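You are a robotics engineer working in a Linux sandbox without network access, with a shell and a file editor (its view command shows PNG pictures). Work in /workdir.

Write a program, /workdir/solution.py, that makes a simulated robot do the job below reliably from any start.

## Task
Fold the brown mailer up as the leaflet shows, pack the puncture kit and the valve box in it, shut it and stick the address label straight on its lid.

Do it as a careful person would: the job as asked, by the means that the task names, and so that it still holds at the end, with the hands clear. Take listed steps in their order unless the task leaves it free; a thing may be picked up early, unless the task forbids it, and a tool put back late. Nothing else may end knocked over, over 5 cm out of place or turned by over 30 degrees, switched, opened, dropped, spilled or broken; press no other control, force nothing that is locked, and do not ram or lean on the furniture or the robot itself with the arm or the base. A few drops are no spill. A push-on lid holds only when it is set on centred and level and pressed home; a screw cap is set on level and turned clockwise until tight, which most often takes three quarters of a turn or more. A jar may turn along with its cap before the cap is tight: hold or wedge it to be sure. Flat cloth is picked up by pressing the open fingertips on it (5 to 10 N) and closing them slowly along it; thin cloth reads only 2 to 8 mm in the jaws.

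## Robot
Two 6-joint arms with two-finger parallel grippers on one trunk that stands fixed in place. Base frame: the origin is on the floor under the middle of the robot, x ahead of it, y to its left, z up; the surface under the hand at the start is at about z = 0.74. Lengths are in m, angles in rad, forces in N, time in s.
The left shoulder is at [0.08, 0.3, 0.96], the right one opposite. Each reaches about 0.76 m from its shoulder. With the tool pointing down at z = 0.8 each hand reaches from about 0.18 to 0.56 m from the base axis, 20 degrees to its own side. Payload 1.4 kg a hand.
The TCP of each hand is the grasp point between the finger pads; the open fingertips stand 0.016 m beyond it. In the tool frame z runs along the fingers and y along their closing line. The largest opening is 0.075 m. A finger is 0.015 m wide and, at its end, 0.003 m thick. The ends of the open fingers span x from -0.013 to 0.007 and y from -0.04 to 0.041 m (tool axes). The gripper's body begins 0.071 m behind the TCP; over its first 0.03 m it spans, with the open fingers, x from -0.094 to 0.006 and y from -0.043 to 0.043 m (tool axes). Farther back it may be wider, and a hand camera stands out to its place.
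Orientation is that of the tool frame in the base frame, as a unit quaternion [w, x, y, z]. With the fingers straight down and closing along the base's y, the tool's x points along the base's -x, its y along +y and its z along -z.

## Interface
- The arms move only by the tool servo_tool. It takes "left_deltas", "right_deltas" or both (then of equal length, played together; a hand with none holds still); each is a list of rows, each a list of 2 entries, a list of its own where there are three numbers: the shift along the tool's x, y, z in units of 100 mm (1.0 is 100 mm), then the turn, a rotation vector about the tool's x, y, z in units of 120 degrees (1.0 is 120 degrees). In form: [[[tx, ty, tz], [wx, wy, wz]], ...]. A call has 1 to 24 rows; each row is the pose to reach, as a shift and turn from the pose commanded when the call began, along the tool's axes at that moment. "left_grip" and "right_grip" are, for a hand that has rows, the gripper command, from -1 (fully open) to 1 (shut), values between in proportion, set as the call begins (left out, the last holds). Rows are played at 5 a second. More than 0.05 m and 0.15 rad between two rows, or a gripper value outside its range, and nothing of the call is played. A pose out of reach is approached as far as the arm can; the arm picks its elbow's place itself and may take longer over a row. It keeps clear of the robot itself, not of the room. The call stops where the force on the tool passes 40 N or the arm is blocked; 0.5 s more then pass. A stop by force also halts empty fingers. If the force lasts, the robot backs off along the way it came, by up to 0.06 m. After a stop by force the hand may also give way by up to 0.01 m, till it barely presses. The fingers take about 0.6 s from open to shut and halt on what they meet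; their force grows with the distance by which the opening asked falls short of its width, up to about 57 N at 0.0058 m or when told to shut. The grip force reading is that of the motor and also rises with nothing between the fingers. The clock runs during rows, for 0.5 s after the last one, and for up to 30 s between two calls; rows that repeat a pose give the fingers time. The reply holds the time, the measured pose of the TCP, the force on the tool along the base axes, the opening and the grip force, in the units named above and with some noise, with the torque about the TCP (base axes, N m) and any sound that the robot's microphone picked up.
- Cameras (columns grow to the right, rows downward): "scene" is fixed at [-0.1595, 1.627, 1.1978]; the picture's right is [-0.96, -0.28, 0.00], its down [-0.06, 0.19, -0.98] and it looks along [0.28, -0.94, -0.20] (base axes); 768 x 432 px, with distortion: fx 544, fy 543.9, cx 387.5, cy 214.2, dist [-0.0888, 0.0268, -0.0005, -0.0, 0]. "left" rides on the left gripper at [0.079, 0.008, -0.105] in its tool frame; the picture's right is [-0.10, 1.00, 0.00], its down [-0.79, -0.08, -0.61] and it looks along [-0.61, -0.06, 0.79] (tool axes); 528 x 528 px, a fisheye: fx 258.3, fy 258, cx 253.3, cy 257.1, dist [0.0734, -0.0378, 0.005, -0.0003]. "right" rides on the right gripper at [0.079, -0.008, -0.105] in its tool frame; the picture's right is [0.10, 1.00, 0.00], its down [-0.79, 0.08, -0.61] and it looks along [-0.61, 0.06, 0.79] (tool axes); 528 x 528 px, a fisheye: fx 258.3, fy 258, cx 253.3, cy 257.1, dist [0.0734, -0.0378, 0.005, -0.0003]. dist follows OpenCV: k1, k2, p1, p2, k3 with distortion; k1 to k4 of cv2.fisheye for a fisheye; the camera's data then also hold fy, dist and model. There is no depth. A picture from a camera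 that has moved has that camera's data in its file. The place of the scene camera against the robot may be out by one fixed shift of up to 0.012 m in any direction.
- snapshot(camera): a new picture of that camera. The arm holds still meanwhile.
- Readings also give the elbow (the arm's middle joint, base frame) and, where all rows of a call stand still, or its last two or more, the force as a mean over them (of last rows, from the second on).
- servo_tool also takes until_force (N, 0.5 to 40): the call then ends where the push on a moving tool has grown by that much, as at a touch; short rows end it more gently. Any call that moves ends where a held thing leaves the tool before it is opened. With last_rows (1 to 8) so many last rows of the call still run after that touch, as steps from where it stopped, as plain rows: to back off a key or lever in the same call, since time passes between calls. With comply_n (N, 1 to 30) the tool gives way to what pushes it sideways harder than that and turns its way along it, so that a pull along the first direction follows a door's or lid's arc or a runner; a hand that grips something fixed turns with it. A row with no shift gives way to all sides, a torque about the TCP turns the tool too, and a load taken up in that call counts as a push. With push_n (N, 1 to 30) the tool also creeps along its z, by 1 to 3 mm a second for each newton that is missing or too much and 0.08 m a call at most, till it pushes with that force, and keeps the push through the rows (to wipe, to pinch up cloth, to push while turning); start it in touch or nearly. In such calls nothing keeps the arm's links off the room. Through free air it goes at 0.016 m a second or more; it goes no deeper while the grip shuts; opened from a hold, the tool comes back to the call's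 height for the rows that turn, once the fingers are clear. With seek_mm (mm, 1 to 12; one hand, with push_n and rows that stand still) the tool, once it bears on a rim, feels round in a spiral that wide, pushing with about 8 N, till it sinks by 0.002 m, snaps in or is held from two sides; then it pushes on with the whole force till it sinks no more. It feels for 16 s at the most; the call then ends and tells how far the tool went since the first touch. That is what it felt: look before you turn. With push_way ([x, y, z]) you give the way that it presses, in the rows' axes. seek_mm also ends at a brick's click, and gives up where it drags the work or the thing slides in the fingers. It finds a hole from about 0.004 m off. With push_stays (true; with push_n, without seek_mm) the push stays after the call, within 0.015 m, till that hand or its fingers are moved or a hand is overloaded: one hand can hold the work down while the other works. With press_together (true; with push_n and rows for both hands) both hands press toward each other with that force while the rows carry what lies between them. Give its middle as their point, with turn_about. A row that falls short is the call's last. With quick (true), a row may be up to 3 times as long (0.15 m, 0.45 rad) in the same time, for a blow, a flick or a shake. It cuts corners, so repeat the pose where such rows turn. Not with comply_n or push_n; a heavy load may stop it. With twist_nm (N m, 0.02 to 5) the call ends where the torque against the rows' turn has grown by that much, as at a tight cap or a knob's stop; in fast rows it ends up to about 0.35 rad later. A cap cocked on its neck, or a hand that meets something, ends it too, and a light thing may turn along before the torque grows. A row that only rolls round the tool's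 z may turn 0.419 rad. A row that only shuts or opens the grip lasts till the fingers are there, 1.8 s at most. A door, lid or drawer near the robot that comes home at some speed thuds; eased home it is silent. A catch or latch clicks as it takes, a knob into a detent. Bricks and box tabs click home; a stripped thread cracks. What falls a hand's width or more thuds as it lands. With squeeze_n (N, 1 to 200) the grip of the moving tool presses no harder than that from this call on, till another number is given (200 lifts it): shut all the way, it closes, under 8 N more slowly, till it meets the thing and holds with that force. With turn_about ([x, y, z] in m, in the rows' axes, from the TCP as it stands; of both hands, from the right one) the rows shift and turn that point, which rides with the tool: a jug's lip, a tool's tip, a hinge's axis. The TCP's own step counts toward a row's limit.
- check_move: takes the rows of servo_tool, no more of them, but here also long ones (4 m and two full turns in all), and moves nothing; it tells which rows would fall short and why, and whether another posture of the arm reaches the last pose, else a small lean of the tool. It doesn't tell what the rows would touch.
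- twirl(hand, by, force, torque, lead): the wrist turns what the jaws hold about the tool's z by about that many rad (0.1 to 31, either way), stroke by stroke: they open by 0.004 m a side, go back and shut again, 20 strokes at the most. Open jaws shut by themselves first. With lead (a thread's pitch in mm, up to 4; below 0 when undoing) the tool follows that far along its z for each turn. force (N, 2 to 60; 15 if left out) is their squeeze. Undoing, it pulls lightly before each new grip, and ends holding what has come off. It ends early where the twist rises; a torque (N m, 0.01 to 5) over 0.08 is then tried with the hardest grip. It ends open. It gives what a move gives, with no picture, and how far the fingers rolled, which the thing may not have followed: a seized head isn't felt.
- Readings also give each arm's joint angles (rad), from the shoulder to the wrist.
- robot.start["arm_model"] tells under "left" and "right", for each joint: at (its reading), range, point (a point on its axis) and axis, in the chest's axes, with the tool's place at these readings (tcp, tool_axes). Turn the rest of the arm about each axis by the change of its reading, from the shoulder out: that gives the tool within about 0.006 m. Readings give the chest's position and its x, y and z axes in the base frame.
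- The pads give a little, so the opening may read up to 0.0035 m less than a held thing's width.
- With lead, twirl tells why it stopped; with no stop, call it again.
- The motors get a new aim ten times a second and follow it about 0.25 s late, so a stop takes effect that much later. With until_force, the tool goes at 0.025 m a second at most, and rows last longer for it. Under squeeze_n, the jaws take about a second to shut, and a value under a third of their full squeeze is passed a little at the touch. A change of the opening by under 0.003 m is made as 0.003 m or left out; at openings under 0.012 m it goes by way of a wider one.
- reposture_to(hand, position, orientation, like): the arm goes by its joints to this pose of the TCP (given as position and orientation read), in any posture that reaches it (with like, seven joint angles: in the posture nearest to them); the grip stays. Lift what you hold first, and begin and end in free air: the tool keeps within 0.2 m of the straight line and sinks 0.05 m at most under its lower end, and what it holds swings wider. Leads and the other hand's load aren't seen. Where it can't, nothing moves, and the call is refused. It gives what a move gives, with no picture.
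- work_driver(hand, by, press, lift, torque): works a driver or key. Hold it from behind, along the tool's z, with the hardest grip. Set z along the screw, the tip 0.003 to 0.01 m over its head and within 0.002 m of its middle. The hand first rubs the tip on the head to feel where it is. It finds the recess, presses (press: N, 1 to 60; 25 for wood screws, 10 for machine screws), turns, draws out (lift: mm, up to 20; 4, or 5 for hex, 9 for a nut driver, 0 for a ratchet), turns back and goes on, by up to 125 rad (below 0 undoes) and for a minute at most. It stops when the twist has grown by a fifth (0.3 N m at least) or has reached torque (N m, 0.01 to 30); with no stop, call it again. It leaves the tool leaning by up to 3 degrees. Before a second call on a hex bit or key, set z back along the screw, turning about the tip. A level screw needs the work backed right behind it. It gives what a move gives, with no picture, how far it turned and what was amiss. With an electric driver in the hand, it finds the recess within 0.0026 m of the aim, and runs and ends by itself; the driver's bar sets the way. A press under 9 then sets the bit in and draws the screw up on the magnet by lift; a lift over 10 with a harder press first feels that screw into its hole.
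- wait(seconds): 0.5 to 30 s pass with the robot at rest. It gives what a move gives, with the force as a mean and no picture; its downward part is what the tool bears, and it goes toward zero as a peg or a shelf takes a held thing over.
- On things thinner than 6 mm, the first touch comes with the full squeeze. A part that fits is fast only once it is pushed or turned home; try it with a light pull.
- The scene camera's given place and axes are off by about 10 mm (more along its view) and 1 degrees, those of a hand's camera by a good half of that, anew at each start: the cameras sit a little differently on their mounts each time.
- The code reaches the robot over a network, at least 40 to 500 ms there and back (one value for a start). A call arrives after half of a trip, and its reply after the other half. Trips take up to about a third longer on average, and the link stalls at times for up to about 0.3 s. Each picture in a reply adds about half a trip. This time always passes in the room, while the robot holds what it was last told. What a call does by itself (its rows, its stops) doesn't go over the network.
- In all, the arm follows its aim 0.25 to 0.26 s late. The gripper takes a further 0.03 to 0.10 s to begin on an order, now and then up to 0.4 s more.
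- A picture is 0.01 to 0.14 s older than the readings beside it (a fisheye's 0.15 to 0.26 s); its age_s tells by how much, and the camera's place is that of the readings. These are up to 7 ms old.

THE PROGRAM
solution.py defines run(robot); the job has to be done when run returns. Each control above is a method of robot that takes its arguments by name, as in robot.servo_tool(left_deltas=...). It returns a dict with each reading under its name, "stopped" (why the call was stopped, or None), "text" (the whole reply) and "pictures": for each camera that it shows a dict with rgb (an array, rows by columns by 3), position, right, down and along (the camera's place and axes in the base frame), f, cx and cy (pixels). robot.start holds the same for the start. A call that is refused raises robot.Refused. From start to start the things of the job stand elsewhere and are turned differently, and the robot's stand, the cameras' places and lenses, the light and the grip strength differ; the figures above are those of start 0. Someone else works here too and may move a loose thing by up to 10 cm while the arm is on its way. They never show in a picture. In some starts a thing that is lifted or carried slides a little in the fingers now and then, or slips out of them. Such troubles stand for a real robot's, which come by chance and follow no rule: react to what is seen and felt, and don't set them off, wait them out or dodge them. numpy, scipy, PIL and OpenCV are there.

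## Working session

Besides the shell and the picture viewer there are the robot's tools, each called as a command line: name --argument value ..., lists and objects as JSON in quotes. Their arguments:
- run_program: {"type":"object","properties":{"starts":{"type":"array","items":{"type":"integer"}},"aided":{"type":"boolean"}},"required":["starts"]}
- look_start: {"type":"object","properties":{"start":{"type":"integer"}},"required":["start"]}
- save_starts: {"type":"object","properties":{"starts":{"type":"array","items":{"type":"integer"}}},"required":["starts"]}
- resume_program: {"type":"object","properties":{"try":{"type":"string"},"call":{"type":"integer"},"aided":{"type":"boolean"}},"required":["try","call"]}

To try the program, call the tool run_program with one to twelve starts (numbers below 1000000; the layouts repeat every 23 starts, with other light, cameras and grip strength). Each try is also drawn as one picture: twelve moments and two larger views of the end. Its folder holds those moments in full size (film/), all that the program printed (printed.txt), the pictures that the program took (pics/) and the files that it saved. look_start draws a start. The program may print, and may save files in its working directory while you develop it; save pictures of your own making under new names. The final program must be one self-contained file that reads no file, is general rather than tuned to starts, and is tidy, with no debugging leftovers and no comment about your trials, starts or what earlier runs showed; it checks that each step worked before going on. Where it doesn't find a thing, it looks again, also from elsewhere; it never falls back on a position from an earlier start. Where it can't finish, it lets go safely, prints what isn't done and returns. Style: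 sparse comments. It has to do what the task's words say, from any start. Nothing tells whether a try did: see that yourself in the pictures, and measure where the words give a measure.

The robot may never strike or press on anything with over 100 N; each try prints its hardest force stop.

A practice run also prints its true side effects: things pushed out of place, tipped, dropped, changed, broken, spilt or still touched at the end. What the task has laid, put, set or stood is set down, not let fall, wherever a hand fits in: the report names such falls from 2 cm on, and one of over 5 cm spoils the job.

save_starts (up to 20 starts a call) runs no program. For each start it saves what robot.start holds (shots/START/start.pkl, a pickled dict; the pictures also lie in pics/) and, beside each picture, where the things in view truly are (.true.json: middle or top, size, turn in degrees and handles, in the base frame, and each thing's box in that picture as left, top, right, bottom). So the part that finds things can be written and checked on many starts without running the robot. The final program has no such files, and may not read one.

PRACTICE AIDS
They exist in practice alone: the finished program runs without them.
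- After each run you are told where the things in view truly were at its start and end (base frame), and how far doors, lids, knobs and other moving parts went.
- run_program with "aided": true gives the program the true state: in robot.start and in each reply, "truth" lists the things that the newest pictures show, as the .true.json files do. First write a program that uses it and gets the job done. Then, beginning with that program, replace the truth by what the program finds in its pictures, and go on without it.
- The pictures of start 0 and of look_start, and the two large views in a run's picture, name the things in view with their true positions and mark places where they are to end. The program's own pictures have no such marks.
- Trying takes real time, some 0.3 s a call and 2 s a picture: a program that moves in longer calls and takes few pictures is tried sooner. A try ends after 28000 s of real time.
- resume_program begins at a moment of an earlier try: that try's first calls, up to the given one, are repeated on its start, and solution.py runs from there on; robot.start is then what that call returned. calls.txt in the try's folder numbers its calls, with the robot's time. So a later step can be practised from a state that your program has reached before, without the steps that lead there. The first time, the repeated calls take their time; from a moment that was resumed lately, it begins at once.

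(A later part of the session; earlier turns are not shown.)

run_program --starts '[70,72,73,76,77,78,81,85,20,21,22,43]' --aided false

```text
start 70: the program ran to its end; ended at 2116 s after 843 calls; force stops 0; side effects: none; picture: runs/090_start70/film.png
truly, at the start (base frame, m): brown mailer middle [0.332, -0.006, 0.741], turned -65.0 degrees; puncture kit middle [0.219, 0.388, 0.748], turned 50.0 degrees; brown mailer inside top [0.336, -0.005, 0.743], turned -65.0 degrees; valve box middle [0.376, 0.34, 0.748], turned 1.0 degrees; address label middle [0.356, -0.282, 0.815], turned -78.0 degrees; brown mailer left inner wall middle [0.259, 0.149, 0.741], turned to 0.0 degrees (shut 90.0, open 0.0); brown mailer left back ear middle [0.366, 0.128, 0.741], turned to 0.0 degrees (shut 90.0, open 0.0); brown mailer left wall top middle [0.272, 0.122, 0.741], turned to 0.0 degrees (shut 90.0, open 0.0); brown mailer front wall middle [0.252, -0.044, 0.741], turned to 0.0 degrees (shut 90.0, open 0.0); brown mailer left outer wall middle [0.285, 0.094, 0.741], turned to 0.0 degrees (shut 90.0, open 0.0); brown mailer left lid wing middle [0.454, 0.153, 0.741], turned to 0.0 degrees (shut 90.0, open 0.0); brown mailer right front ear middle [0.299, -0.141, 0.741], turned to -0.0 degrees (shut 90.0, open 0.0); brown mailer right outer wall middle [0.38, -0.107, 0.741], turned to 0.0 degrees (shut 90.0, open 0.0); brown mailer left front ear middle [0.207, 0.053, 0.741], turned to -0.0 degrees (shut 90.0, open 0.0); brown mailer right wall top middle [0.393, -0.135, 0.741], turned to 0.0 degrees (shut 90.0, open 0.0); brown mailer back wall middle [0.413, 0.032, 0.741], turned to -0.0 degrees (shut 90.0, open 0.0)
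truly, at the end (base frame, m): brown mailer inside top [0.392, 0.022, 0.743], turned -98.0 degrees; address label middle [0.386, 0.005, 0.796], turned -99.0 degrees; label feeder middle [0.381, -0.276, 0.777], turned -78.0 degrees; brown mailer left wall top middle [0.399, 0.102, 0.797], turned to 89.0 degrees (shut 90.0, open 0.0); brown mailer left front ear middle [0.365, 0.106, 0.768], turned to 89.5 degrees (shut 90.0, open 0.0); brown mailer left outer wall middle [0.4, 0.105, 0.769], turned to 89.5 degrees (shut 90.0, open 0.0); brown mailer left inner wall middle [0.399, 0.098, 0.77], turned to 90.3 degrees (shut 90.0, open 0.0); brown mailer left lid wing middle [0.397, 0.091, 0.774], turned to 97.2 degrees (shut 90.0, open 0.0); brown mailer right wall top middle [0.377, -0.057, 0.796], turned to 92.6 degrees (shut 90.0, open 0.0); brown mailer right outer wall middle [0.376, -0.061, 0.769], turned to 89.5 degrees (shut 90.0, open 0.0); brown mailer right inner wall middle [0.377, -0.054, 0.769], turned to 86.7 degrees (shut 90.0, open 0.0); brown mailer right lid wing middle [0.378, -0.047, 0.774], turned to 96.6 degrees (shut 90.0, open 0.0); brown mailer front wall middle [0.327, 0.031, 0.769], turned to 89.3 degrees (shut 90.0, open 0.0); brown mailer tuck flap middle [0.33, 0.03, 0.768], turned to 88.5 degrees (shut 90.0, open 0.0); brown mailer lid middle [0.388, 0.022, 0.794], turned to 91.1 degrees (shut 90.0, open 0.0); brown mailer back wall middle [0.448, 0.013, 0.769], turned to 91.2 degrees (shut 90.0, open 0.0)
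truly, parts that move: brown mailer left inner wall turns from 90 (shut) to 0 (open) degrees: 0 at the start, 0 to 107.7 on the way, 90.3 at the end; brown mailer left back ear turns from 90 (shut) to 0 (open) degrees: 0 at the start, -70.6 to 148.8 on the way, 89.5 at the end; brown mailer left wall top turns from 90 (shut) to 0 (open) degrees: 0 at the start, 0 to 99.4 on the way, 89 at the end; brown mailer front wall turns from 90 (shut) to 0 (open) degrees: 0 at the start, 0 to 139.5 on the way, 89.3 at the end; brown mailer left outer wall turns from 90 (shut) to 0 (open) degrees: 0 at the start, 0 to 90.5 on the way, 89.5 at the end; brown mailer left lid wing turns from 90 (shut) to 0 (open) degrees: 0 at the start, -0.2 to 163.3 on the way, 97.2 at the end; brown mailer right front ear turns from 90 (shut) to 0 (open) degrees: -0 at the start, -10.1 to 155.6 on the way, 89.5 at the end; brown mailer right outer wall turns from 90 (shut) to 0 (open) degrees: 0 at the start, 0 to 90.5 on the way, 89.5 at the end

start 72: the program ran to its end; ended at 2180 s after 845 calls; force stops 0; side effects: none; picture: runs/090_start72/film.png
truly, at the start (base frame, m): brown mailer middle [0.555, -0.011, 0.741], turned 70.0 degrees; puncture kit middle [0.244, 0.245, 0.748], turned 178.0 degrees; brown mailer inside top [0.551, -0.01, 0.743], turned 70.0 degrees; valve box middle [0.475, 0.223, 0.748], turned -49.0 degrees; address label middle [0.249, -0.426, 0.815], turned -81.0 degrees; brown mailer tuck flap middle [0.311, 0.078, 0.741], turned to -0.0 degrees (shut 90.0, open 0.0); brown mailer lid middle [0.389, 0.05, 0.741], turned to -0.0 degrees (shut 90.0, open 0.0); brown mailer right lid wing middle [0.42, 0.137, 0.741], turned to 0.0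 degrees (shut 90.0, open 0.0); brown mailer left lid wing middle [0.356, -0.036, 0.741], turned to 0.0 degrees (shut 90.0, open 0.0); brown mailer back wall middle [0.471, 0.019, 0.741], turned to -0.0 degrees (shut 90.0, open 0.0); brown mailer left back ear middle [0.436, -0.082, 0.741], turned to 0.0 degrees (shut 90.0, open 0.0); brown mailer right back ear middle [0.51, 0.12, 0.741], turned to 0.0 degrees (shut 90.0, open 0.0); brown mailer left inner wall middle [0.496, -0.173, 0.741], turned to 0.0 degrees (shut 90.0, open 0.0); brown mailer left wall top middle [0.506, -0.144, 0.741], turned to 0.0 degrees (shut 90.0, open 0.0); brown mailer left outer wall middle [0.517, -0.115, 0.741], turned to 0.0 degrees (shut 90.0, open 0.0); label feeder middle [0.274, -0.422, 0.777], turned -81.0 degrees
truly, at the end (base frame, m): brown mailer middle [0.392, -0.057, 0.741], turned -80.0 degrees; address label middle [0.393, -0.074, 0.796], turned -81.0 degrees; label feeder middle [0.274, -0.422, 0.777], turned -81.0 degrees; brown mailer right wall top middle [0.405, -0.136, 0.797], turned to 83.3 degrees (shut 90.0, open 0.0); brown mailer right outer wall middle [0.405, -0.139, 0.769], turned to 89.5 degrees (shut 90.0, open 0.0); brown mailer right inner wall middle [0.404, -0.132, 0.77], turned to 95.9 degrees (shut 90.0, open 0.0); brown mailer right lid wing middle [0.403, -0.126, 0.774], turned to 94.7 degrees (shut 90.0, open 0.0); brown mailer front wall middle [0.331, -0.067, 0.769], turned to 89.4 degrees (shut 90.0, open 0.0); brown mailer lid middle [0.392, -0.057, 0.794], turned to 91.2 degrees (shut 90.0, open 0.0); brown mailer left wall top middle [0.378, 0.022, 0.797], turned to 84.1 degrees (shut 90.0, open 0.0); brown mailer left outer wall middle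 [0.378, 0.026, 0.769], turned to 89.5 degrees (shut 90.0, open 0.0); brown mailer left inner wall middle [0.379, 0.019, 0.77], turned to 95.2 degrees (shut 90.0, open 0.0); brown mailer left lid wing middle [0.38, 0.013, 0.774], turned to 93.1 degrees (shut 90.0, open 0.0); brown mailer back wall middle [0.452, -0.047, 0.769], turned to 91.0 degrees (shut 90.0, open 0.0)
truly, parts that move: brown mailer tuck flap turns from 90 (shut) to 0 (open) degrees: -0 at the start, -3.4 to 133.4 on the way, 88.4 at the end; brown mailer lid turns from 90 (shut) to 0 (open) degrees: -0 at the start, -1.5 to 91.5 on the way, 91.2 at the end; brown mailer right lid wing turns from 90 (shut) to 0 (open) degrees: 0 at the start, 0 to 159.4 on the way, 94.7 at the end; brown mailer left lid wing turns from 90 (shut) to 0 (open) degrees: 0 at the start, 0 to 156.4 on the way, 93.1 at the end; brown mailer back wall turns from 90 (shut) to 0 (open) degrees: -0 at the start, -0 to 146 on the way, 91 at the end; brown mailer left back ear turns from 90 (shut) to 0 (open) degrees: 0 at the start, -23.1 to 151.2 on the way, 89.5 at the end; brown mailer right back ear turns from 90 (shut) to 0 (open) degrees: 0 at the start, -23.1 to 144.2 on the way, 89.5 at the end; brown mailer left inner wall turns from 90 (shut) to 0 (open) degrees: 0 at the start, 0 to 107.9 on the way, 95.2 at the end
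trying again: missing puncture kit

start 73: the program ran to its end; ended at 2305 s after 935 calls; force stops 0; side effects: none; picture: runs/090_start73/film.png
truly, at the start (base frame, m): brown mailer middle [0.343, 0.023, 0.741], turned -61.0 degrees; puncture kit middle [0.251, 0.323, 0.748], turned 49.0 degrees; brown mailer inside top [0.347, 0.025, 0.743], turned -61.0 degrees; valve box middle [0.397, 0.271, 0.748], turned -140.0 degrees; address label middle [0.462, -0.26, 0.815], turned -76.0 degrees; brown mailer left back ear middle [0.368, 0.159, 0.741], turned to 0.0 degrees (shut 90.0, open 0.0); brown mailer left wall top middle [0.275, 0.147, 0.741], turned to 0.0 degrees (shut 90.0, open 0.0); brown mailer left inner wall middle [0.26, 0.174, 0.741], turned to 0.0 degrees (shut 90.0, open 0.0); brown mailer left outer wall middle [0.29, 0.12, 0.741], turned to 0.0 degrees (shut 90.0, open 0.0); brown mailer left lid wing middle [0.455, 0.19, 0.741], turned to 0.0 degrees (shut 90.0, open 0.0); brown mailer front wall middle [0.266, -0.02, 0.741], turned to 0.0 degrees (shut 90.0, open 0.0); brown mailer back wall middle [0.421, 0.066, 0.741], turned to -0.0 degrees (shut 90.0, open 0.0); brown mailer right front ear middle [0.318, -0.113, 0.741], turned to -0.0 degrees (shut 90.0, open 0.0); brown mailer left front ear middle [0.215, 0.075, 0.741], turned to -0.0 degrees (shut 90.0, open 0.0); brown mailer lid middle [0.498, 0.109, 0.741], turned to -0.0 degrees (shut 90.0, open 0.0); brown mailer right outer wall middle [0.397, -0.074, 0.741], turned to 0.0 degrees (shut 90.0, open 0.0)
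truly, at the end (base frame, m): brown mailer middle [0.378, 0.031, 0.741], turned -97.0 degrees; brown mailer inside top [0.382, 0.031, 0.743], turned -97.0 degrees; address label middle [0.376, 0.012, 0.796], turned -98.0 degrees; label feeder middle [0.487, -0.254, 0.777], turned -76.0 degrees; brown mailer left wall top middle [0.388, 0.111, 0.797], turned to 82.3 degrees (shut 90.0, open 0.0); brown mailer left front ear middle [0.354, 0.115, 0.768], turned to 89.5 degrees (shut 90.0, open 0.0); brown mailer left outer wall middle [0.388, 0.114, 0.769], turned to 89.5 degrees (shut 90.0, open 0.0); brown mailer left inner wall middle [0.387, 0.107, 0.77], turned to 96.9 degrees (shut 90.0, open 0.0); brown mailer left lid wing middle [0.386, 0.101, 0.774], turned to 93.7 degrees (shut 90.0, open 0.0); brown mailer right wall top middle [0.368, -0.048, 0.796], turned to 92.5 degrees (shut 90.0, open 0.0); brown mailer right outer wall middle [0.367, -0.052, 0.769], turned to 89.5 degrees (shut 90.0, open 0.0); brown mailer right inner wall middle [0.368, -0.045, 0.769], turned to 86.7 degrees (shut 90.0, open 0.0); brown mailer right lid wing middle [0.369, -0.04, 0.774], turned to 90.1 degrees (shut 90.0, open 0.0); brown mailer front wall middle [0.317, 0.039, 0.769], turned to 89.4 degrees (shut 90.0, open 0.0); brown mailer tuck flap middle [0.32, 0.039, 0.768], turned to 88.3 degrees (shut 90.0, open 0.0); brown mailer lid middle [0.378, 0.031, 0.794], turned to 91.2 degrees (shut 90.0, open 0.0)
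truly, parts that move: brown mailer left back ear turns from 90 (shut) to 0 (open) degrees: 0 at the start, -70.8 to 148.8 on the way, 89.5 at the end; brown mailer left wall top turns from 90 (shut) to 0 (open) degrees: 0 at the start, 0 to 99 on the way, 82.3 at the end; brown mailer left inner wall turns from 90 (shut) to 0 (open) degrees: 0 at the start, 0 to 108.4 on the way, 96.9 at the end; brown mailer left outer wall turns from 90 (shut) to 0 (open) degrees: 0 at the start, 0 to 90.5 on the way, 89.5 at the end; brown mailer left lid wing turns from 90 (shut) to 0 (open) degrees: 0 at the start, 0 to 158 on the way, 93.7 at the end; brown mailer front wall turns from 90 (shut) to 0 (open) degrees: 0 at the start, 0 to 136.3 on the way, 89.4 at the end; brown mailer back wall turns from 90 (shut) to 0 (open) degrees: -0 at the start, -0 to 159.9 on the way, 91 at the end; brown mailer right front ear turns from 90 (shut) to 0 (open) degrees: -0 at the start, -3.6 to 159.9 on the way, 89.5 at the end
trying again: moved puncture kit

start 76: the program ran to its end; ended at 2474 s after 922 calls; force stops 0; side effects: none; picture: runs/090_start76/film.png
truly, at the start (base frame, m): brown mailer middle [0.558, 0.012, 0.741], turned 84.0 degrees; puncture kit middle [0.36, 0.245, 0.748], turned 126.0 degrees; brown mailer inside top [0.554, 0.012, 0.743], turned 84.0 degrees; valve box middle [0.373, 0.358, 0.748], turned 16.0 degrees; address label middle [0.297, -0.217, 0.815], turned -65.0 degrees; label feeder middle [0.321, -0.206, 0.777], turned -65.0 degrees; brown mailer left lid wing middle [0.372, -0.062, 0.741], turned to 0.0 degrees (shut 90.0, open 0.0); brown mailer tuck flap middle [0.3, 0.037, 0.741], turned to -0.0 degrees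 (shut 90.0, open 0.0); brown mailer lid middle [0.383, 0.029, 0.741], turned to -0.0 degrees (shut 90.0, open 0.0); brown mailer left back ear middle [0.461, -0.086, 0.741], turned to 0.0 degrees (shut 90.0, open 0.0); brown mailer right lid wing middle [0.39, 0.121, 0.741], turned to 0.0 degrees (shut 90.0, open 0.0); brown mailer back wall middle [0.47, 0.021, 0.741], turned to -0.0 degrees (shut 90.0, open 0.0); brown mailer right back ear middle [0.482, 0.127, 0.741], turned to 0.0 degrees (shut 90.0, open 0.0); brown mailer left outer wall middle [0.548, -0.099, 0.741], turned to 0.0 degrees (shut 90.0, open 0.0); brown mailer left wall top middle [0.544, -0.129, 0.741], turned to 0.0 degrees (shut 90.0, open 0.0); brown mailer left inner wall middle [0.542, -0.159, 0.741], turned to 0.0 degrees (shut 90.0, open 0.0)
truly, at the end (base frame, m): brown mailer inside top [0.372, 0.023, 0.743], turned -76.0 degrees; address label middle [0.377, 0.005, 0.796], turned -76.0 degrees; label feeder middle [0.321, -0.206, 0.777], turned -65.0 degrees; brown mailer left wall top middle [0.348, 0.1, 0.797], turned to 89.7 degrees (shut 90.0, open 0.0); brown mailer left outer wall middle [0.347, 0.103, 0.769], turned to 89.5 degrees (shut 90.0, open 0.0); brown mailer left inner wall middle [0.349, 0.096, 0.77], turned to 89.5 degrees (shut 90.0, open 0.0); brown mailer left lid wing middle [0.351, 0.09, 0.774], turned to 96.0 degrees (shut 90.0, open 0.0); brown mailer right wall top middle [0.388, -0.055, 0.796], turned to 92.6 degrees (shut 90.0, open 0.0); brown mailer right outer wall middle [0.389, -0.059, 0.769], turned to 89.5 degrees (shut 90.0, open 0.0); brown mailer right inner wall middle [0.387, -0.052, 0.769], turned to 86.7 degrees (shut 90.0, open 0.0);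 brown mailer right lid wing middle [0.385, -0.046, 0.774], turned to 93.3 degrees (shut 90.0, open 0.0); brown mailer lid middle [0.369, 0.023, 0.794], turned to 91.2 degrees (shut 90.0, open 0.0); brown mailer front wall middle [0.308, 0.007, 0.769], turned to 89.4 degrees (shut 90.0, open 0.0); brown mailer tuck flap middle [0.311, 0.008, 0.768], turned to 88.3 degrees (shut 90.0, open 0.0); brown mailer back wall middle [0.427, 0.037, 0.769], turned to 91.0 degrees (shut 90.0, open 0.0)
truly, parts that move: brown mailer left lid wing turns from 90 (shut) to 0 (open) degrees: 0 at the start, 0 to 161.1 on the way, 96 at the end; brown mailer tuck flap turns from 90 (shut) to 0 (open) degrees: -0 at the start, -4.8 to 129.4 on the way, 88.3 at the end; brown mailer lid turns from 90 (shut) to 0 (open) degrees: -0 at the start, -2.3 to 91.5 on the way, 91.2 at the end; brown mailer left back ear turns from 90 (shut) to 0 (open) degrees: 0 at the start, -28.6 to 152.9 on the way, 89.5 at the end; brown mailer right lid wing turns from 90 (shut) to 0 (open) degrees: 0 at the start, 0 to 156.4 on the way, 93.3 at the end; brown mailer back wall turns from 90 (shut) to 0 (open) degrees: -0 at the start, -0 to 148.3 on the way, 91 at the end; brown mailer right back ear turns from 90 (shut) to 0 (open) degrees: 0 at the start, -28.6 to 150.3 on the way, 89.5 at the end; brown mailer left outer wall turns from 90 (shut) to 0 (open) degrees: 0 at the start, 0 to 90.5 on the way, 89.5 at the end

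start 77: the program ran to its end; ended at 2188 s after 907 calls; force stops 1, the hardest at 40 N; side effects: none; picture: runs/090_start77/film.png
truly, at the start (base frame, m): brown mailer middle [0.364, 0.071, 0.741], turned -108.0 degrees; puncture kit middle [0.308, 0.434, 0.748], turned -42.0 degrees; brown mailer inside top [0.368, 0.07, 0.743], turned -108.0 degrees; valve box middle [0.32, 0.325, 0.748], turned -172.0 degrees; address label middle [0.325, -0.232, 0.815], turned -127.0 degrees; brown mailer right front ear middle [0.247, -0.003, 0.741], turned to -0.0 degrees (shut 90.0, open 0.0); brown mailer right outer wall middle [0.329, -0.034, 0.741], turned to 0.0 degrees (shut 90.0, open 0.0); brown mailer right wall top middle [0.32, -0.064, 0.741], turned to 0.0 degrees (shut 90.0, open 0.0); brown mailer right inner wall middle [0.311, -0.092, 0.741], turned to 0.0 degrees (shut 90.0, open 0.0); brown mailer front wall middle [0.279, 0.099, 0.741], turned to 0.0 degrees (shut 90.0, open 0.0); brown mailer right back ear middle [0.414, -0.058, 0.741], turned to 0.0 degrees (shut 90.0, open 0.0); brown mailer left front ear middle [0.313, 0.2, 0.741], turned to -0.0 degrees (shut 90.0, open 0.0); brown mailer back wall middle [0.449, 0.044, 0.741], turned to -0.0 degrees (shut 90.0, open 0.0); brown mailer left inner wall middle [0.417, 0.235, 0.741], turned to 0.0 degrees (shut 90.0, open 0.0); brown mailer left wall top middle [0.408, 0.206, 0.741], turned to 0.0 degrees (shut 90.0, open 0.0); brown mailer left outer wall middle [0.398, 0.177, 0.741], turned to 0.0 degrees (shut 90.0, open 0.0)
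truly, at the end (base frame, m): brown mailer middle [0.365, 0.034, 0.741], turned -83.0 degrees; brown mailer inside top [0.369, 0.035, 0.743], turned -83.0 degrees; address label middle [0.367, 0.013, 0.796], turned -83.0 degrees; label feeder middle [0.345, -0.247, 0.777], turned -127.0 degrees; brown mailer left wall top middle [0.356, 0.114, 0.797], turned to 84.5 degrees (shut 90.0, open 0.0); brown mailer left outer wall middle [0.355, 0.117, 0.769], turned to 89.5 degrees (shut 90.0, open 0.0); brown mailer left inner wall middle [0.356, 0.11, 0.77], turned to 94.7 degrees (shut 90.0, open 0.0); brown mailer left lid wing middle [0.357, 0.104, 0.774], turned to 96.1 degrees (shut 90.0, open 0.0); brown mailer lid middle [0.366, 0.034, 0.794], turned to 91.1 degrees (shut 90.0, open 0.0); brown mailer right wall top middle [0.375, -0.045, 0.796], turned to 92.6 degrees (shut 90.0, open 0.0); brown mailer front wall middle [0.304, 0.027, 0.769], turned to 89.4 degrees (shut 90.0, open 0.0); brown mailer tuck flap middle [0.307, 0.027, 0.768], turned to 88.4 degrees (shut 90.0, open 0.0); brown mailer right outer wall middle [0.376, -0.049, 0.769], turned to 89.5 degrees (shut 90.0, open 0.0); brown mailer right inner wall middle [0.375, -0.041, 0.769], turned to 86.6 degrees (shut 90.0, open 0.0); brown mailer right lid wing middle [0.374, -0.036, 0.774], turned to 93.4 degrees (shut 90.0, open 0.0); brown mailer back wall middle [0.426, 0.042, 0.769], turned to 91.1 degrees (shut 90.0, open 0.0)
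truly, parts that move: brown mailer right front ear turns from 90 (shut) to 0 (open) degrees: -0 at the start, -11 to 159.3 on the way, 89.5 at the end; brown mailer right outer wall turns from 90 (shut) to 0 (open) degrees: 0 at the start, 0 to 90.5 on the way, 89.5 at the end; brown mailer right wall top turns from 90 (shut) to 0 (open) degrees: 0 at the start, -0.2 to 99.2 on the way, 92.6 at the end; brown mailer right inner wall turns from 90 (shut) to 0 (open) degrees: 0 at the start, -0.1 to 110.2 on the way, 86.6 at the end; brown mailer front wall turns from 90 (shut) to 0 (open) degrees: 0 at the start, 0 to 139.9 on the way, 89.4 at the end; brown mailer right back ear turns from 90 (shut) to 0 (open) degrees: 0 at the start, -39.9 to 147 on the way, 89.5 at the end; brown mailer left front ear turns from 90 (shut) to 0 (open) degrees: -0 at the start, -11 to 157.7 on the way, 89.5 at the end; brown mailer back wall turns from 90 (shut) to 0 (open) degrees: -0 at the start, -0 to 159.9 on the way, 91.1 at the end
trying again: snag stopped in row 5 (right hand): the force on the tool passed its limit at 40 N (the readings are from after the stop); the commanded pose is now the measured one
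trying again: moved valve box

start 78: the program ran to its end; ended at 2145 s after 884 calls; force stops 0; side effects: none; picture: runs/090_start78/film.png
truly, at the start (base frame, m): brown mailer middle [0.564, 0.148, 0.741], turned 114.0 degrees; puncture kit middle [0.398, 0.388, 0.748], turned -67.0 degrees; brown mailer inside top [0.56, 0.147, 0.743], turned 114.0 degrees; valve box middle [0.608, 0.394, 0.748], turned 19.0 degrees; address label middle [0.525, -0.194, 0.815], turned -80.0 degrees; brown mailer tuck flap middle [0.327, 0.041, 0.741], turned to -0.0 degrees (shut 90.0, open 0.0); brown mailer lid middle [0.403, 0.076, 0.741], turned to 0.0 degrees (shut 90.0, open 0.0); brown mailer right back ear middle [0.44, 0.21, 0.741], turned to 0.0 degrees (shut 90.0, open 0.0); brown mailer right lid wing middle [0.363, 0.159, 0.741], turned to 0.0 degrees (shut 90.0, open 0.0); brown mailer left lid wing middle [0.439, -0.009, 0.741], turned to 0.0 degrees (shut 90.0, open 0.0); brown mailer right inner wall middle [0.493, 0.305, 0.741], turned to 0.0 degrees (shut 90.0, open 0.0); brown mailer right wall top middle [0.505, 0.278, 0.741], turned to 0.0 degrees (shut 90.0, open 0.0); brown mailer right outer wall middle [0.518, 0.25, 0.741], turned to 0.0 degrees (shut 90.0, open 0.0); brown mailer back wall middle [0.482, 0.112, 0.741], turned to 0.0 degrees (shut 90.0, open 0.0); brown mailer left back ear middle [0.528, 0.015, 0.741], turned to 0.0 degrees (shut 90.0, open 0.0); brown mailer right front ear middle [0.6, 0.282, 0.741], turned to -0.0 degrees (shut 90.0, open 0.0)
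truly, at the end (base frame, m): brown mailer inside top [0.436, 0.035, 0.743], turned -120.0 degrees; address label middle [0.426, 0.021, 0.796], turned -119.0 degrees; brown mailer left front ear middle [0.443, 0.123, 0.768], turned to 89.5 degrees (shut 90.0, open 0.0); brown mailer left wall top middle [0.473, 0.106, 0.796], turned to 91.9 degrees (shut 90.0, open 0.0); brown mailer front wall middle [0.379, 0.067, 0.769], turned to 89.4 degrees (shut 90.0, open 0.0); brown mailer tuck flap middle [0.382, 0.066, 0.768], turned to 88.0 degrees (shut 90.0, open 0.0); brown mailer left outer wall middle [0.474, 0.109, 0.769], turned to 89.5 degrees (shut 90.0, open 0.0); brown mailer left lid wing middle [0.467, 0.097, 0.774], turned to 97.6 degrees (shut 90.0, open 0.0); brown mailer left inner wall middle [0.471, 0.103, 0.769], turned to 87.4 degrees (shut 90.0, open 0.0); brown mailer right wall top middle [0.393, -0.033, 0.796], turned to 92.6 degrees (shut 90.0, open 0.0); label feeder middle [0.551, -0.189, 0.777], turned -80.0 degrees; brown mailer lid middle [0.434, 0.036, 0.794], turned to 91.5 degrees (shut 90.0, open 0.0); brown mailer right outer wall middle [0.391, -0.036, 0.769], turned to 89.5 degrees (shut 90.0, open 0.0); brown mailer right inner wall middle [0.395, -0.03, 0.769], turned to 86.7 degrees (shut 90.0, open 0.0); brown mailer right lid wing middle [0.398, -0.024, 0.774], turned to 95.6 degrees (shut 90.0, open 0.0); brown mailer back wall middle [0.486, 0.006, 0.769], turned to 90.7 degrees (shut 90.0, open 0.0)
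truly, parts that move: brown mailer tuck flap turns from 90 (shut) to 0 (open) degrees: -0 at the start, -6.9 to 130 on the way, 88 at the end; brown mailer lid turns from 90 (shut) to 0 (open) degrees: 0 at the start, -2.5 to 91.5 on the way, 91.5 at the end; brown mailer right back ear turns from 90 (shut) to 0 (open) degrees: 0 at the start, -59.7 to 146.6 on the way, 89.5 at the end; brown mailer right lid wing turns from 90 (shut) to 0 (open) degrees: 0 at the start, 0 to 160.1 on the way, 95.6 at the end; brown mailer left lid wing turns from 90 (shut) to 0 (open) degrees: 0 at the start, 0 to 163.7 on the way, 97.6 at the end; brown mailer right inner wall turns from 90 (shut) to 0 (open) degrees: 0 at the start, -0.3 to 109.4 on the way, 86.7 at the end; brown mailer right wall top turns from 90 (shut) to 0 (open) degrees: 0 at the start, -0.5 to 98.3 on the way, 92.6 at the end; brown mailer right outer wall turns from 90 (shut) to 0 (open) degrees: 0 at the start, -0.2 to 90.5 on the way, 89.5 at the end

start 81: the program ran to its end; ended at 2919 s after 1057 calls; force stops 0; side effects: none; picture: runs/090_start81/film.png
truly, at the start (base frame, m): brown mailer middle [0.483, -0.093, 0.741], turned 126.0 degrees; puncture kit middle [0.377, 0.338, 0.748], turned -10.0 degrees; brown mailer inside top [0.479, -0.095, 0.743], turned 126.0 degrees; valve box middle [0.422, 0.185, 0.748], turned 121.0 degrees; address label middle [0.369, -0.426, 0.815], turned -92.0 degrees; brown mailer right lid wing middle [0.284, -0.124, 0.741], turned to 0.0 degrees (shut 90.0, open 0.0); brown mailer right back ear middle [0.349, -0.058, 0.741], turned to 0.0 degrees (shut 90.0, open 0.0); brown mailer lid middle [0.34, -0.197, 0.741], turned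 to -0.0 degrees (shut 90.0, open 0.0); brown mailer back wall middle [0.411, -0.146, 0.741], turned to -0.0 degrees (shut 90.0, open 0.0); brown mailer right inner wall middle [0.381, 0.046, 0.741], turned to 0.0 degrees (shut 90.0, open 0.0); brown mailer tuck flap middle [0.272, -0.246, 0.741], turned to -0.0 degrees (shut 90.0, open 0.0); brown mailer right wall top middle [0.399, 0.022, 0.741], turned to 0.0 degrees (shut 90.0, open 0.0); brown mailer right outer wall middle [0.417, -0.003, 0.741], turned to 0.0 degrees (shut 90.0, open 0.0); brown mailer left lid wing middle [0.393, -0.272, 0.741], turned to 0.0 degrees (shut 90.0, open 0.0); brown mailer left back ear middle [0.475, -0.231, 0.741], turned to 0.0 degrees (shut 90.0, open 0.0); brown mailer right front ear middle [0.49, 0.045, 0.741], turned to -0.0 degrees (shut 90.0, open 0.0)
truly, at the end (base frame, m): brown mailer middle [0.369, 0.015, 0.741], turned -83.0 degrees; address label middle [0.378, -0.001, 0.796], turned -83.0 degrees; label feeder middle [0.395, -0.427, 0.777], turned -92.0 degrees; brown mailer left wall top middle [0.359, 0.094, 0.797], turned to 88.7 degrees (shut 90.0, open 0.0); brown mailer left front ear middle [0.325, 0.09, 0.768], turned to 89.5 degrees (shut 90.0, open 0.0); brown mailer left outer wall middle [0.359, 0.098, 0.769], turned to 89.5 degrees (shut 90.0, open 0.0); brown mailer left inner wall middle [0.36, 0.091, 0.77], turned to 90.5 degrees (shut 90.0, open 0.0); brown mailer left lid wing middle [0.36, 0.085, 0.774], turned to 93.4 degrees (shut 90.0, open 0.0); brown mailer right wall top middle [0.379, -0.065, 0.797], turned to 83.1 degrees (shut 90.0, open 0.0); brown mailer right front ear middle [0.345, -0.069, 0.768], turned to 89.5 degrees (shut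 90.0, open 0.0); brown mailer right outer wall middle [0.379, -0.068, 0.769], turned to 89.5 degrees (shut 90.0, open 0.0); brown mailer right inner wall middle [0.379, -0.061, 0.77], turned to 96.1 degrees (shut 90.0, open 0.0); brown mailer lid middle [0.37, 0.015, 0.794], turned to 91.2 degrees (shut 90.0, open 0.0); brown mailer front wall middle [0.308, 0.007, 0.769], turned to 89.4 degrees (shut 90.0, open 0.0); brown mailer tuck flap middle [0.311, 0.008, 0.768], turned to 88.3 degrees (shut 90.0, open 0.0); brown mailer back wall middle [0.43, 0.022, 0.769], turned to 91.0 degrees (shut 90.0, open 0.0)
truly, parts that move: brown mailer right lid wing turns from 90 (shut) to 0 (open) degrees: 0 at the start, -0.3 to 166.7 on the way, 99.2 at the end; brown mailer right back ear turns from 90 (shut) to 0 (open) degrees: 0 at the start, -27.8 to 154.4 on the way, 89.5 at the end; brown mailer lid turns from 90 (shut) to 0 (open) degrees: -0 at the start, -2.1 to 91.5 on the way, 91.2 at the end; brown mailer back wall turns from 90 (shut) to 0 (open) degrees: -0 at the start, -0 to 147.6 on the way, 91 at the end; brown mailer right inner wall turns from 90 (shut) to 0 (open) degrees: 0 at the start, 0 to 109.4 on the way, 96.1 at the end; brown mailer tuck flap turns from 90 (shut) to 0 (open) degrees: -0 at the start, -6 to 117.1 on the way, 88.3 at the end; brown mailer right wall top turns from 90 (shut) to 0 (open) degrees: 0 at the start, 0 to 98.1 on the way, 83.1 at the end; brown mailer right outer wall turns from 90 (shut) to 0 (open) degrees: 0 at the start, -0.1 to 90.5 on the way, 89.5 at the end
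trying again: missing valve box

start 85: the program ran to its end; ended at 2020 s after 762 calls; force stops 0; side effects: none; picture: runs/090_start85/film.png
truly, at the start (base frame, m): brown mailer middle [0.462, -0.029, 0.741], turned -147.0 degrees; puncture kit middle [0.288, 0.214, 0.748], turned -99.0 degrees; brown mailer inside top [0.464, -0.032, 0.743], turned -147.0 degrees; valve box middle [0.39, 0.232, 0.748], turned 23.0 degrees; address label middle [0.511, -0.396, 0.815], turned -62.0 degrees; brown mailer front wall middle [0.414, 0.045, 0.741], turned to 0.0 degrees (shut 90.0, open 0.0); brown mailer right front ear middle [0.324, -0.014, 0.741], turned to -0.0 degrees (shut 90.0, open 0.0); brown mailer right inner wall middle [0.318, -0.123, 0.741], turned to 0.0 degrees (shut 90.0, open 0.0); brown mailer right wall top middle [0.344, -0.107, 0.741], turned to 0.0 degrees (shut 90.0, open 0.0); brown mailer right outer wall middle [0.369, -0.09, 0.741], turned to 0.0 degrees (shut 90.0, open 0.0); brown mailer right back ear middle [0.421, -0.161, 0.741], turned to 0.0 degrees (shut 90.0, open 0.0); brown mailer left front ear middle [0.504, 0.103, 0.741], turned to -0.0 degrees (shut 90.0, open 0.0); brown mailer right lid wing middle [0.483, -0.228, 0.741], turned to 0.0 degrees (shut 90.0, open 0.0); brown mailer left outer wall middle [0.555, 0.032, 0.741], turned to 0.0 degrees (shut 90.0, open 0.0); brown mailer back wall middle [0.511, -0.103, 0.741], turned to -0.0 degrees (shut 90.0, open 0.0); brown mailer left wall top middle [0.581, 0.049, 0.741], turned to 0.0 degrees (shut 90.0, open 0.0)
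truly, at the end (base frame, m): brown mailer middle [0.404, -0.14, 0.741], turned -37.0 degrees; address label middle [0.422, -0.147, 0.796], turned -38.0 degrees; brown mailer front wall middle [0.367, -0.189, 0.769], turned to 89.3 degrees (shut 90.0, open 0.0); brown mailer tuck flap middle [0.369, -0.187, 0.768], turned to 88.5 degrees (shut 90.0, open 0.0); brown mailer lid middle [0.405, -0.14, 0.794], turned to 91.0 degrees (shut 90.0, open 0.0); brown mailer right wall top middle [0.468, -0.189, 0.797], turned to 83.6 degrees (shut 90.0, open 0.0); brown mailer left wall top middle [0.341, -0.091, 0.797], turned to 86.6 degrees (shut 90.0, open 0.0); brown mailer right inner wall middle [0.465, -0.186, 0.77], turned to 95.6 degrees (shut 90.0, open 0.0); brown mailer right outer wall middle [0.471, -0.191, 0.769], turned to 89.5 degrees (shut 90.0, open 0.0); brown mailer left lid wing middle [0.349, -0.098, 0.774], turned to 97.5 degrees (shut 90.0, open 0.0); brown mailer left inner wall middle [0.344, -0.093, 0.77], turned to 92.6 degrees (shut 90.0, open 0.0); label feeder middle [0.534, -0.384, 0.777], turned -62.0 degrees; brown mailer left outer wall middle [0.338, -0.089, 0.769], turned to 89.5 degrees (shut 90.0, open 0.0); brown mailer left back ear middle [0.361, -0.064, 0.767], turned to 89.5 degrees (shut 90.0, open 0.0); brown mailer back wall middle [0.441, -0.091, 0.769], turned to 91.2 degrees (shut 90.0, open 0.0)
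truly, parts that move: brown mailer front wall turns from 90 (shut) to 0 (open) degrees: 0 at the start, 0 to 137.7 on the way, 89.3 at the end; brown mailer right front ear turns from 90 (shut) to 0 (open) degrees: -0 at the start, -6.4 to 154.5 on the way, 89.5 at the end; brown mailer right inner wall turns from 90 (shut) to 0 (open) degrees: 0 at the start, 0 to 109.4 on the way, 95.6 at the end; brown mailer right wall top turns from 90 (shut) to 0 (open) degrees: 0 at the start, 0 to 98 on the way, 83.6 at the end; brown mailer right outer wall turns from 90 (shut) to 0 (open) degrees: 0 at the start, 0 to 90.5 on the way, 89.5 at the end; brown mailer right back ear turns from 90 (shut) to 0 (open) degrees: 0 at the start, -63.7 to 150.3 on the way, 89.5 at the end; brown mailer left front ear turns from 90 (shut) to 0 (open) degrees: -0 at the start, -6.4 to 156.1 on the way, 89.5 at the end; brown mailer right lid wing turns from 90 (shut) to 0 (open) degrees: 0 at the start, 0 to 152.9 on the way, 90.7 at the end

start 20: the program ran to its end; ended at 2168 s after 904 calls; force stops 0; side effects: none; picture: runs/090_start20/film.png
truly, at the start (base frame, m): brown mailer middle [0.548, 0.118, 0.741], turned 150.0 degrees; puncture kit middle [0.422, 0.439, 0.748], turned -80.0 degrees; brown mailer inside top [0.546, 0.115, 0.743], turned 150.0 degrees; valve box middle [0.656, 0.286, 0.748], turned 169.0 degrees; address label middle [0.414, -0.233, 0.815], turned -104.0 degrees; brown mailer right lid wing middle [0.379, 0.01, 0.741], turned to 0.0 degrees (shut 90.0, open 0.0); brown mailer tuck flap middle [0.418, -0.107, 0.741], turned to -0.0 degrees (shut 90.0, open 0.0); brown mailer right back ear middle [0.411, 0.096, 0.741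], turned to 0.0 degrees (shut 90.0, open 0.0); brown mailer right inner wall middle [0.399, 0.204, 0.741], turned to 0.0 degrees (shut 90.0, open 0.0); brown mailer lid middle [0.46, -0.035, 0.741], turned to -0.0 degrees (shut 90.0, open 0.0); brown mailer right wall top middle [0.425, 0.189, 0.741], turned to 0.0 degrees (shut 90.0, open 0.0); brown mailer right outer wall middle [0.452, 0.174, 0.741], turned to 0.0 degrees (shut 90.0, open 0.0); brown mailer back wall middle [0.503, 0.041, 0.741], turned to -0.0 degrees (shut 90.0, open 0.0); label feeder middle [0.439, -0.24, 0.777], turned -104.0 degrees; brown mailer right front ear middle [0.499, 0.248, 0.741], turned to -0.0 degrees (shut 90.0, open 0.0); brown mailer left lid wing middle [0.539, -0.082, 0.741], turned to 0.0 degrees (shut 90.0, open 0.0)
truly, at the end (base frame, m): brown mailer middle [0.428, 0.041, 0.741], turned -120.0 degrees; brown mailer inside top [0.431, 0.039, 0.743], turned -120.0 degrees; address label middle [0.421, 0.02, 0.796], turned -120.0 degrees; label feeder middle [0.439, -0.24, 0.777], turned -104.0 degrees; brown mailer left front ear middle [0.438, 0.128, 0.768], turned to 89.5 degrees (shut 90.0, open 0.0); brown mailer left wall top middle [0.468, 0.11, 0.797], turned to 84.2 degrees (shut 90.0, open 0.0); brown mailer front wall middle [0.374, 0.072, 0.769], turned to 89.4 degrees (shut 90.0, open 0.0); brown mailer tuck flap middle [0.377, 0.07, 0.768], turned to 88.0 degrees (shut 90.0, open 0.0); brown mailer left outer wall middle [0.469, 0.113, 0.769], turned to 89.5 degrees (shut 90.0, open 0.0); brown mailer left lid wing middle [0.463, 0.102, 0.774], turned to 95.1 degrees (shut 90.0, open 0.0); brown mailer left inner wall middle [0.466, 0.107, 0.77], turned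 to 95.0 degrees (shut 90.0, open 0.0); brown mailer right wall top middle [0.388, -0.029, 0.796], turned to 92.6 degrees (shut 90.0, open 0.0); brown mailer lid middle [0.428, 0.04, 0.794], turned to 91.5 degrees (shut 90.0, open 0.0); brown mailer right outer wall middle [0.386, -0.031, 0.769], turned to 89.5 degrees (shut 90.0, open 0.0); brown mailer right inner wall middle [0.389, -0.025, 0.769], turned to 86.6 degrees (shut 90.0, open 0.0); brown mailer right lid wing middle [0.392, -0.021, 0.774], turned to 91.5 degrees (shut 90.0, open 0.0)
truly, parts that move: brown mailer right lid wing turns from 90 (shut) to 0 (open) degrees: 0 at the start, 0 to 153.7 on the way, 91.5 at the end; brown mailer tuck flap turns from 90 (shut) to 0 (open) degrees: -0 at the start, -4.9 to 133.9 on the way, 88 at the end; brown mailer right back ear turns from 90 (shut) to 0 (open) degrees: 0 at the start, -35.9 to 152.8 on the way, 89.5 at the end; brown mailer right inner wall turns from 90 (shut) to 0 (open) degrees: 0 at the start, 0 to 110.1 on the way, 86.6 at the end; brown mailer lid turns from 90 (shut) to 0 (open) degrees: -0 at the start, -4.5 to 91.5 on the way, 91.5 at the end; brown mailer right wall top turns from 90 (shut) to 0 (open) degrees: 0 at the start, 0 to 98.6 on the way, 92.6 at the end; brown mailer right outer wall turns from 90 (shut) to 0 (open) degrees: 0 at the start, 0 to 90.5 on the way, 89.5 at the end; brown mailer back wall turns from 90 (shut) to 0 (open) degrees: -0 at the start, -0 to 149.9 on the way, 90.7 at the end

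start 21: the program ran to its end; ended at 1774 s after 671 calls; force stops 0; side effects: none; picture: runs/090_start21/film.png
truly, at the start (base frame, m): brown mailer middle [0.447, 0.001, 0.741], turned -80.0 degrees; puncture kit middle [0.411, 0.361, 0.748], turned -64.0 degrees; brown mailer inside top [0.451, 0.002, 0.743], turned -80.0 degrees; valve box middle [0.555, 0.275, 0.748], turned 130.0 degrees; address label middle [0.585, -0.26, 0.815], turned -58.0 degrees; brown mailer right front ear middle [0.38, -0.12, 0.741], turned to -0.0 degrees (shut 90.0, open 0.0); brown mailer front wall middle [0.36, -0.015, 0.741], turned to 0.0 degrees (shut 90.0, open 0.0); brown mailer right outer wall middle [0.467, -0.108, 0.741], turned to 0.0 degrees (shut 90.0, open 0.0); brown mailer right wall top middle [0.473, -0.138, 0.741], turned to 0.0 degrees (shut 90.0, open 0.0); brown mailer right inner wall middle [0.478, -0.168, 0.741], turned to 0.0 degrees (shut 90.0, open 0.0); brown mailer left front ear middle [0.341, 0.091, 0.741], turned to -0.0 degrees (shut 90.0, open 0.0); brown mailer left inner wall middle [0.416, 0.17, 0.741], turned to 0.0 degrees (shut 90.0, open 0.0); brown mailer left wall top middle [0.421, 0.141, 0.741], turned to 0.0 degrees (shut 90.0, open 0.0); brown mailer left outer wall middle [0.427, 0.11, 0.741], turned to 0.0 degrees (shut 90.0, open 0.0); brown mailer right back ear middle [0.553, -0.088, 0.741], turned to 0.0 degrees (shut 90.0, open 0.0); brown mailer back wall middle [0.535, 0.017, 0.741], turned to -0.0 degrees (shut 90.0, open 0.0)
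truly, at the end (base frame, m): brown mailer middle [0.424, 0.03, 0.741], turned -119.0 degrees; address label middle [0.585, -0.26, 0.815], turned -58.0 degrees; brown mailer left front ear middle [0.433, 0.117, 0.768], turned to 89.5 degrees (shut 90.0, open 0.0); brown mailer left wall top middle [0.463, 0.1, 0.797], turned to 84.0 degrees (shut 90.0, open 0.0); brown mailer right wall top middle [0.385, -0.04, 0.797], turned to 82.8 degrees (shut 90.0, open 0.0); brown mailer front wall middle [0.37, 0.06, 0.769], turned to 89.4 degrees (shut 90.0, open 0.0); brown mailer tuck flap middle [0.373, 0.058, 0.768], turned to 88.1 degrees (shut 90.0, open 0.0); brown mailer left outer wall middle [0.465, 0.103, 0.769], turned to 89.5 degrees (shut 90.0, open 0.0); brown mailer left lid wing middle [0.459, 0.092, 0.774], turned to 93.6 degrees (shut 90.0, open 0.0); brown mailer left inner wall middle [0.461, 0.097, 0.77], turned to 95.2 degrees (shut 90.0, open 0.0); brown mailer right outer wall middle [0.384, -0.043, 0.769], turned to 89.5 degrees (shut 90.0, open 0.0); brown mailer right inner wall middle [0.387, -0.037, 0.77], turned to 96.4 degrees (shut 90.0, open 0.0); brown mailer lid middle [0.425, 0.029, 0.794], turned to 91.4 degrees (shut 90.0, open 0.0); label feeder middle [0.607, -0.246, 0.777], turned -58.0 degrees; brown mailer back wall middle [0.478, 0.0, 0.769], turned to 90.8 degrees (shut 90.0, open 0.0)
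truly, parts that move: brown mailer right front ear turns from 90 (shut) to 0 (open) degrees: -0 at the start, -9.8 to 155.6 on the way, 89.5 at the end; brown mailer front wall turns from 90 (shut) to 0 (open) degrees: 0 at the start, 0 to 139.4 on the way, 89.4 at the end; brown mailer right outer wall turns from 90 (shut) to 0 (open) degrees: 0 at the start, 0 to 90.5 on the way, 89.5 at the end; brown mailer right wall top turns from 90 (shut) to 0 (open) degrees: 0 at the start, 0 to 98 on the way, 82.8 at the end; brown mailer right inner wall turns from 90 (shut) to 0 (open) degrees: 0 at the start, 0 to 110.8 on the way, 96.4 at the end; brown mailer left front ear turns from 90 (shut) to 0 (open) degrees: -0 at the start, -9.8 to 154.6 on the way, 89.5 at the end; brown mailer left inner wall turns from 90 (shut) to 0 (open) degrees: 0 at the start, 0 to 109.4 on the way, 95.2 at the end; brown mailer left wall top turns from 90 (shut) to 0 (open) degrees: 0 at the start, 0 to 99.3 on the way, 84 at the end
trying again: snag no room for the step 'label label'
trying again: snag no room for the step 'label label'
trying again: snag no room for the step 'label label'
trying again: snag no room for the step 'label label'
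trying again: snag no room for the step 'label label'
trying again: snag no room for the step 'label label'
giving up: GiveUp("the step 'label label' doesn't come off")
not done: the label isn't stuck on straight

start 22: the program ran to its end; ended at 2387 s after 889 calls; force stops 0; side effects: none; picture: runs/090_start22/film.png
truly, at the start (base frame, m): brown mailer middle [0.524, 0.159, 0.741], turned 47.0 degrees; puncture kit middle [0.437, 0.483, 0.748], turned 143.0 degrees; brown mailer inside top [0.521, 0.162, 0.743], turned 47.0 degrees; valve box middle [0.552, 0.429, 0.748], turned -120.0 degrees; address label middle [0.387, -0.27, 0.815], turned -89.0 degrees; brown mailer left lid wing middle [0.331, 0.214, 0.741], turned to 0.0 degrees (shut 90.0, open 0.0); brown mailer tuck flap middle [0.335, 0.338, 0.741], turned to -0.0 degrees (shut 90.0, open 0.0); brown mailer lid middle [0.396, 0.28, 0.741], turned to -0.0 degrees (shut 90.0, open 0.0); brown mailer left back ear middle [0.387, 0.141, 0.741], turned to 0.0 degrees (shut 90.0, open 0.0); brown mailer left inner wall middle [0.406, 0.034, 0.741], turned to 0.0 degrees (shut 90.0, open 0.0); brown mailer back wall middle [0.459, 0.22, 0.741], turned to -0.0 degrees (shut 90.0, open 0.0); brown mailer left wall top middle [0.427, 0.056, 0.741], turned to 0.0 degrees (shut 90.0, open 0.0); brown mailer right lid wing middle [0.458, 0.349, 0.741], turned to 0.0 degrees (shut 90.0, open 0.0); brown mailer left outer wall middle [0.448, 0.078, 0.741], turned to 0.0 degrees (shut 90.0, open 0.0); brown mailer right back ear middle [0.534, 0.297, 0.741], turned to 0.0 degrees (shut 90.0, open 0.0); brown mailer left front ear middle [0.514, 0.021, 0.741], turned to -0.0 degrees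 (shut 90.0, open 0.0)
truly, at the end (base frame, m): brown mailer middle [0.386, 0.027, 0.741], turned -97.0 degrees; brown mailer inside top [0.39, 0.027, 0.743], turned -97.0 degrees; address label middle [0.385, 0.009, 0.796], turned -97.0 degrees; label feeder middle [0.413, -0.27, 0.777], turned -89.0 degrees; brown mailer left wall top middle [0.396, 0.107, 0.797], turned to 90.3 degrees (shut 90.0, open 0.0); brown mailer left front ear middle [0.361, 0.111, 0.768], turned to 89.5 degrees (shut 90.0, open 0.0); brown mailer left outer wall middle [0.396, 0.11, 0.769], turned to 89.5 degrees (shut 90.0, open 0.0); brown mailer left inner wall middle [0.395, 0.103, 0.769], turned to 89.0 degrees (shut 90.0, open 0.0); brown mailer left lid wing middle [0.394, 0.096, 0.774], turned to 97.1 degrees (shut 90.0, open 0.0); brown mailer right wall top middle [0.377, -0.053, 0.796], turned to 92.6 degrees (shut 90.0, open 0.0); brown mailer right front ear middle [0.343, -0.049, 0.768], turned to 89.5 degrees (shut 90.0, open 0.0); brown mailer right outer wall middle [0.377, -0.056, 0.769], turned to 89.5 degrees (shut 90.0, open 0.0); brown mailer right inner wall middle [0.378, -0.049, 0.769], turned to 86.7 degrees (shut 90.0, open 0.0); brown mailer right lid wing middle [0.378, -0.044, 0.774], turned to 92.0 degrees (shut 90.0, open 0.0); brown mailer front wall middle [0.325, 0.034, 0.769], turned to 89.3 degrees (shut 90.0, open 0.0); brown mailer tuck flap middle [0.328, 0.034, 0.768], turned to 88.5 degrees (shut 90.0, open 0.0)
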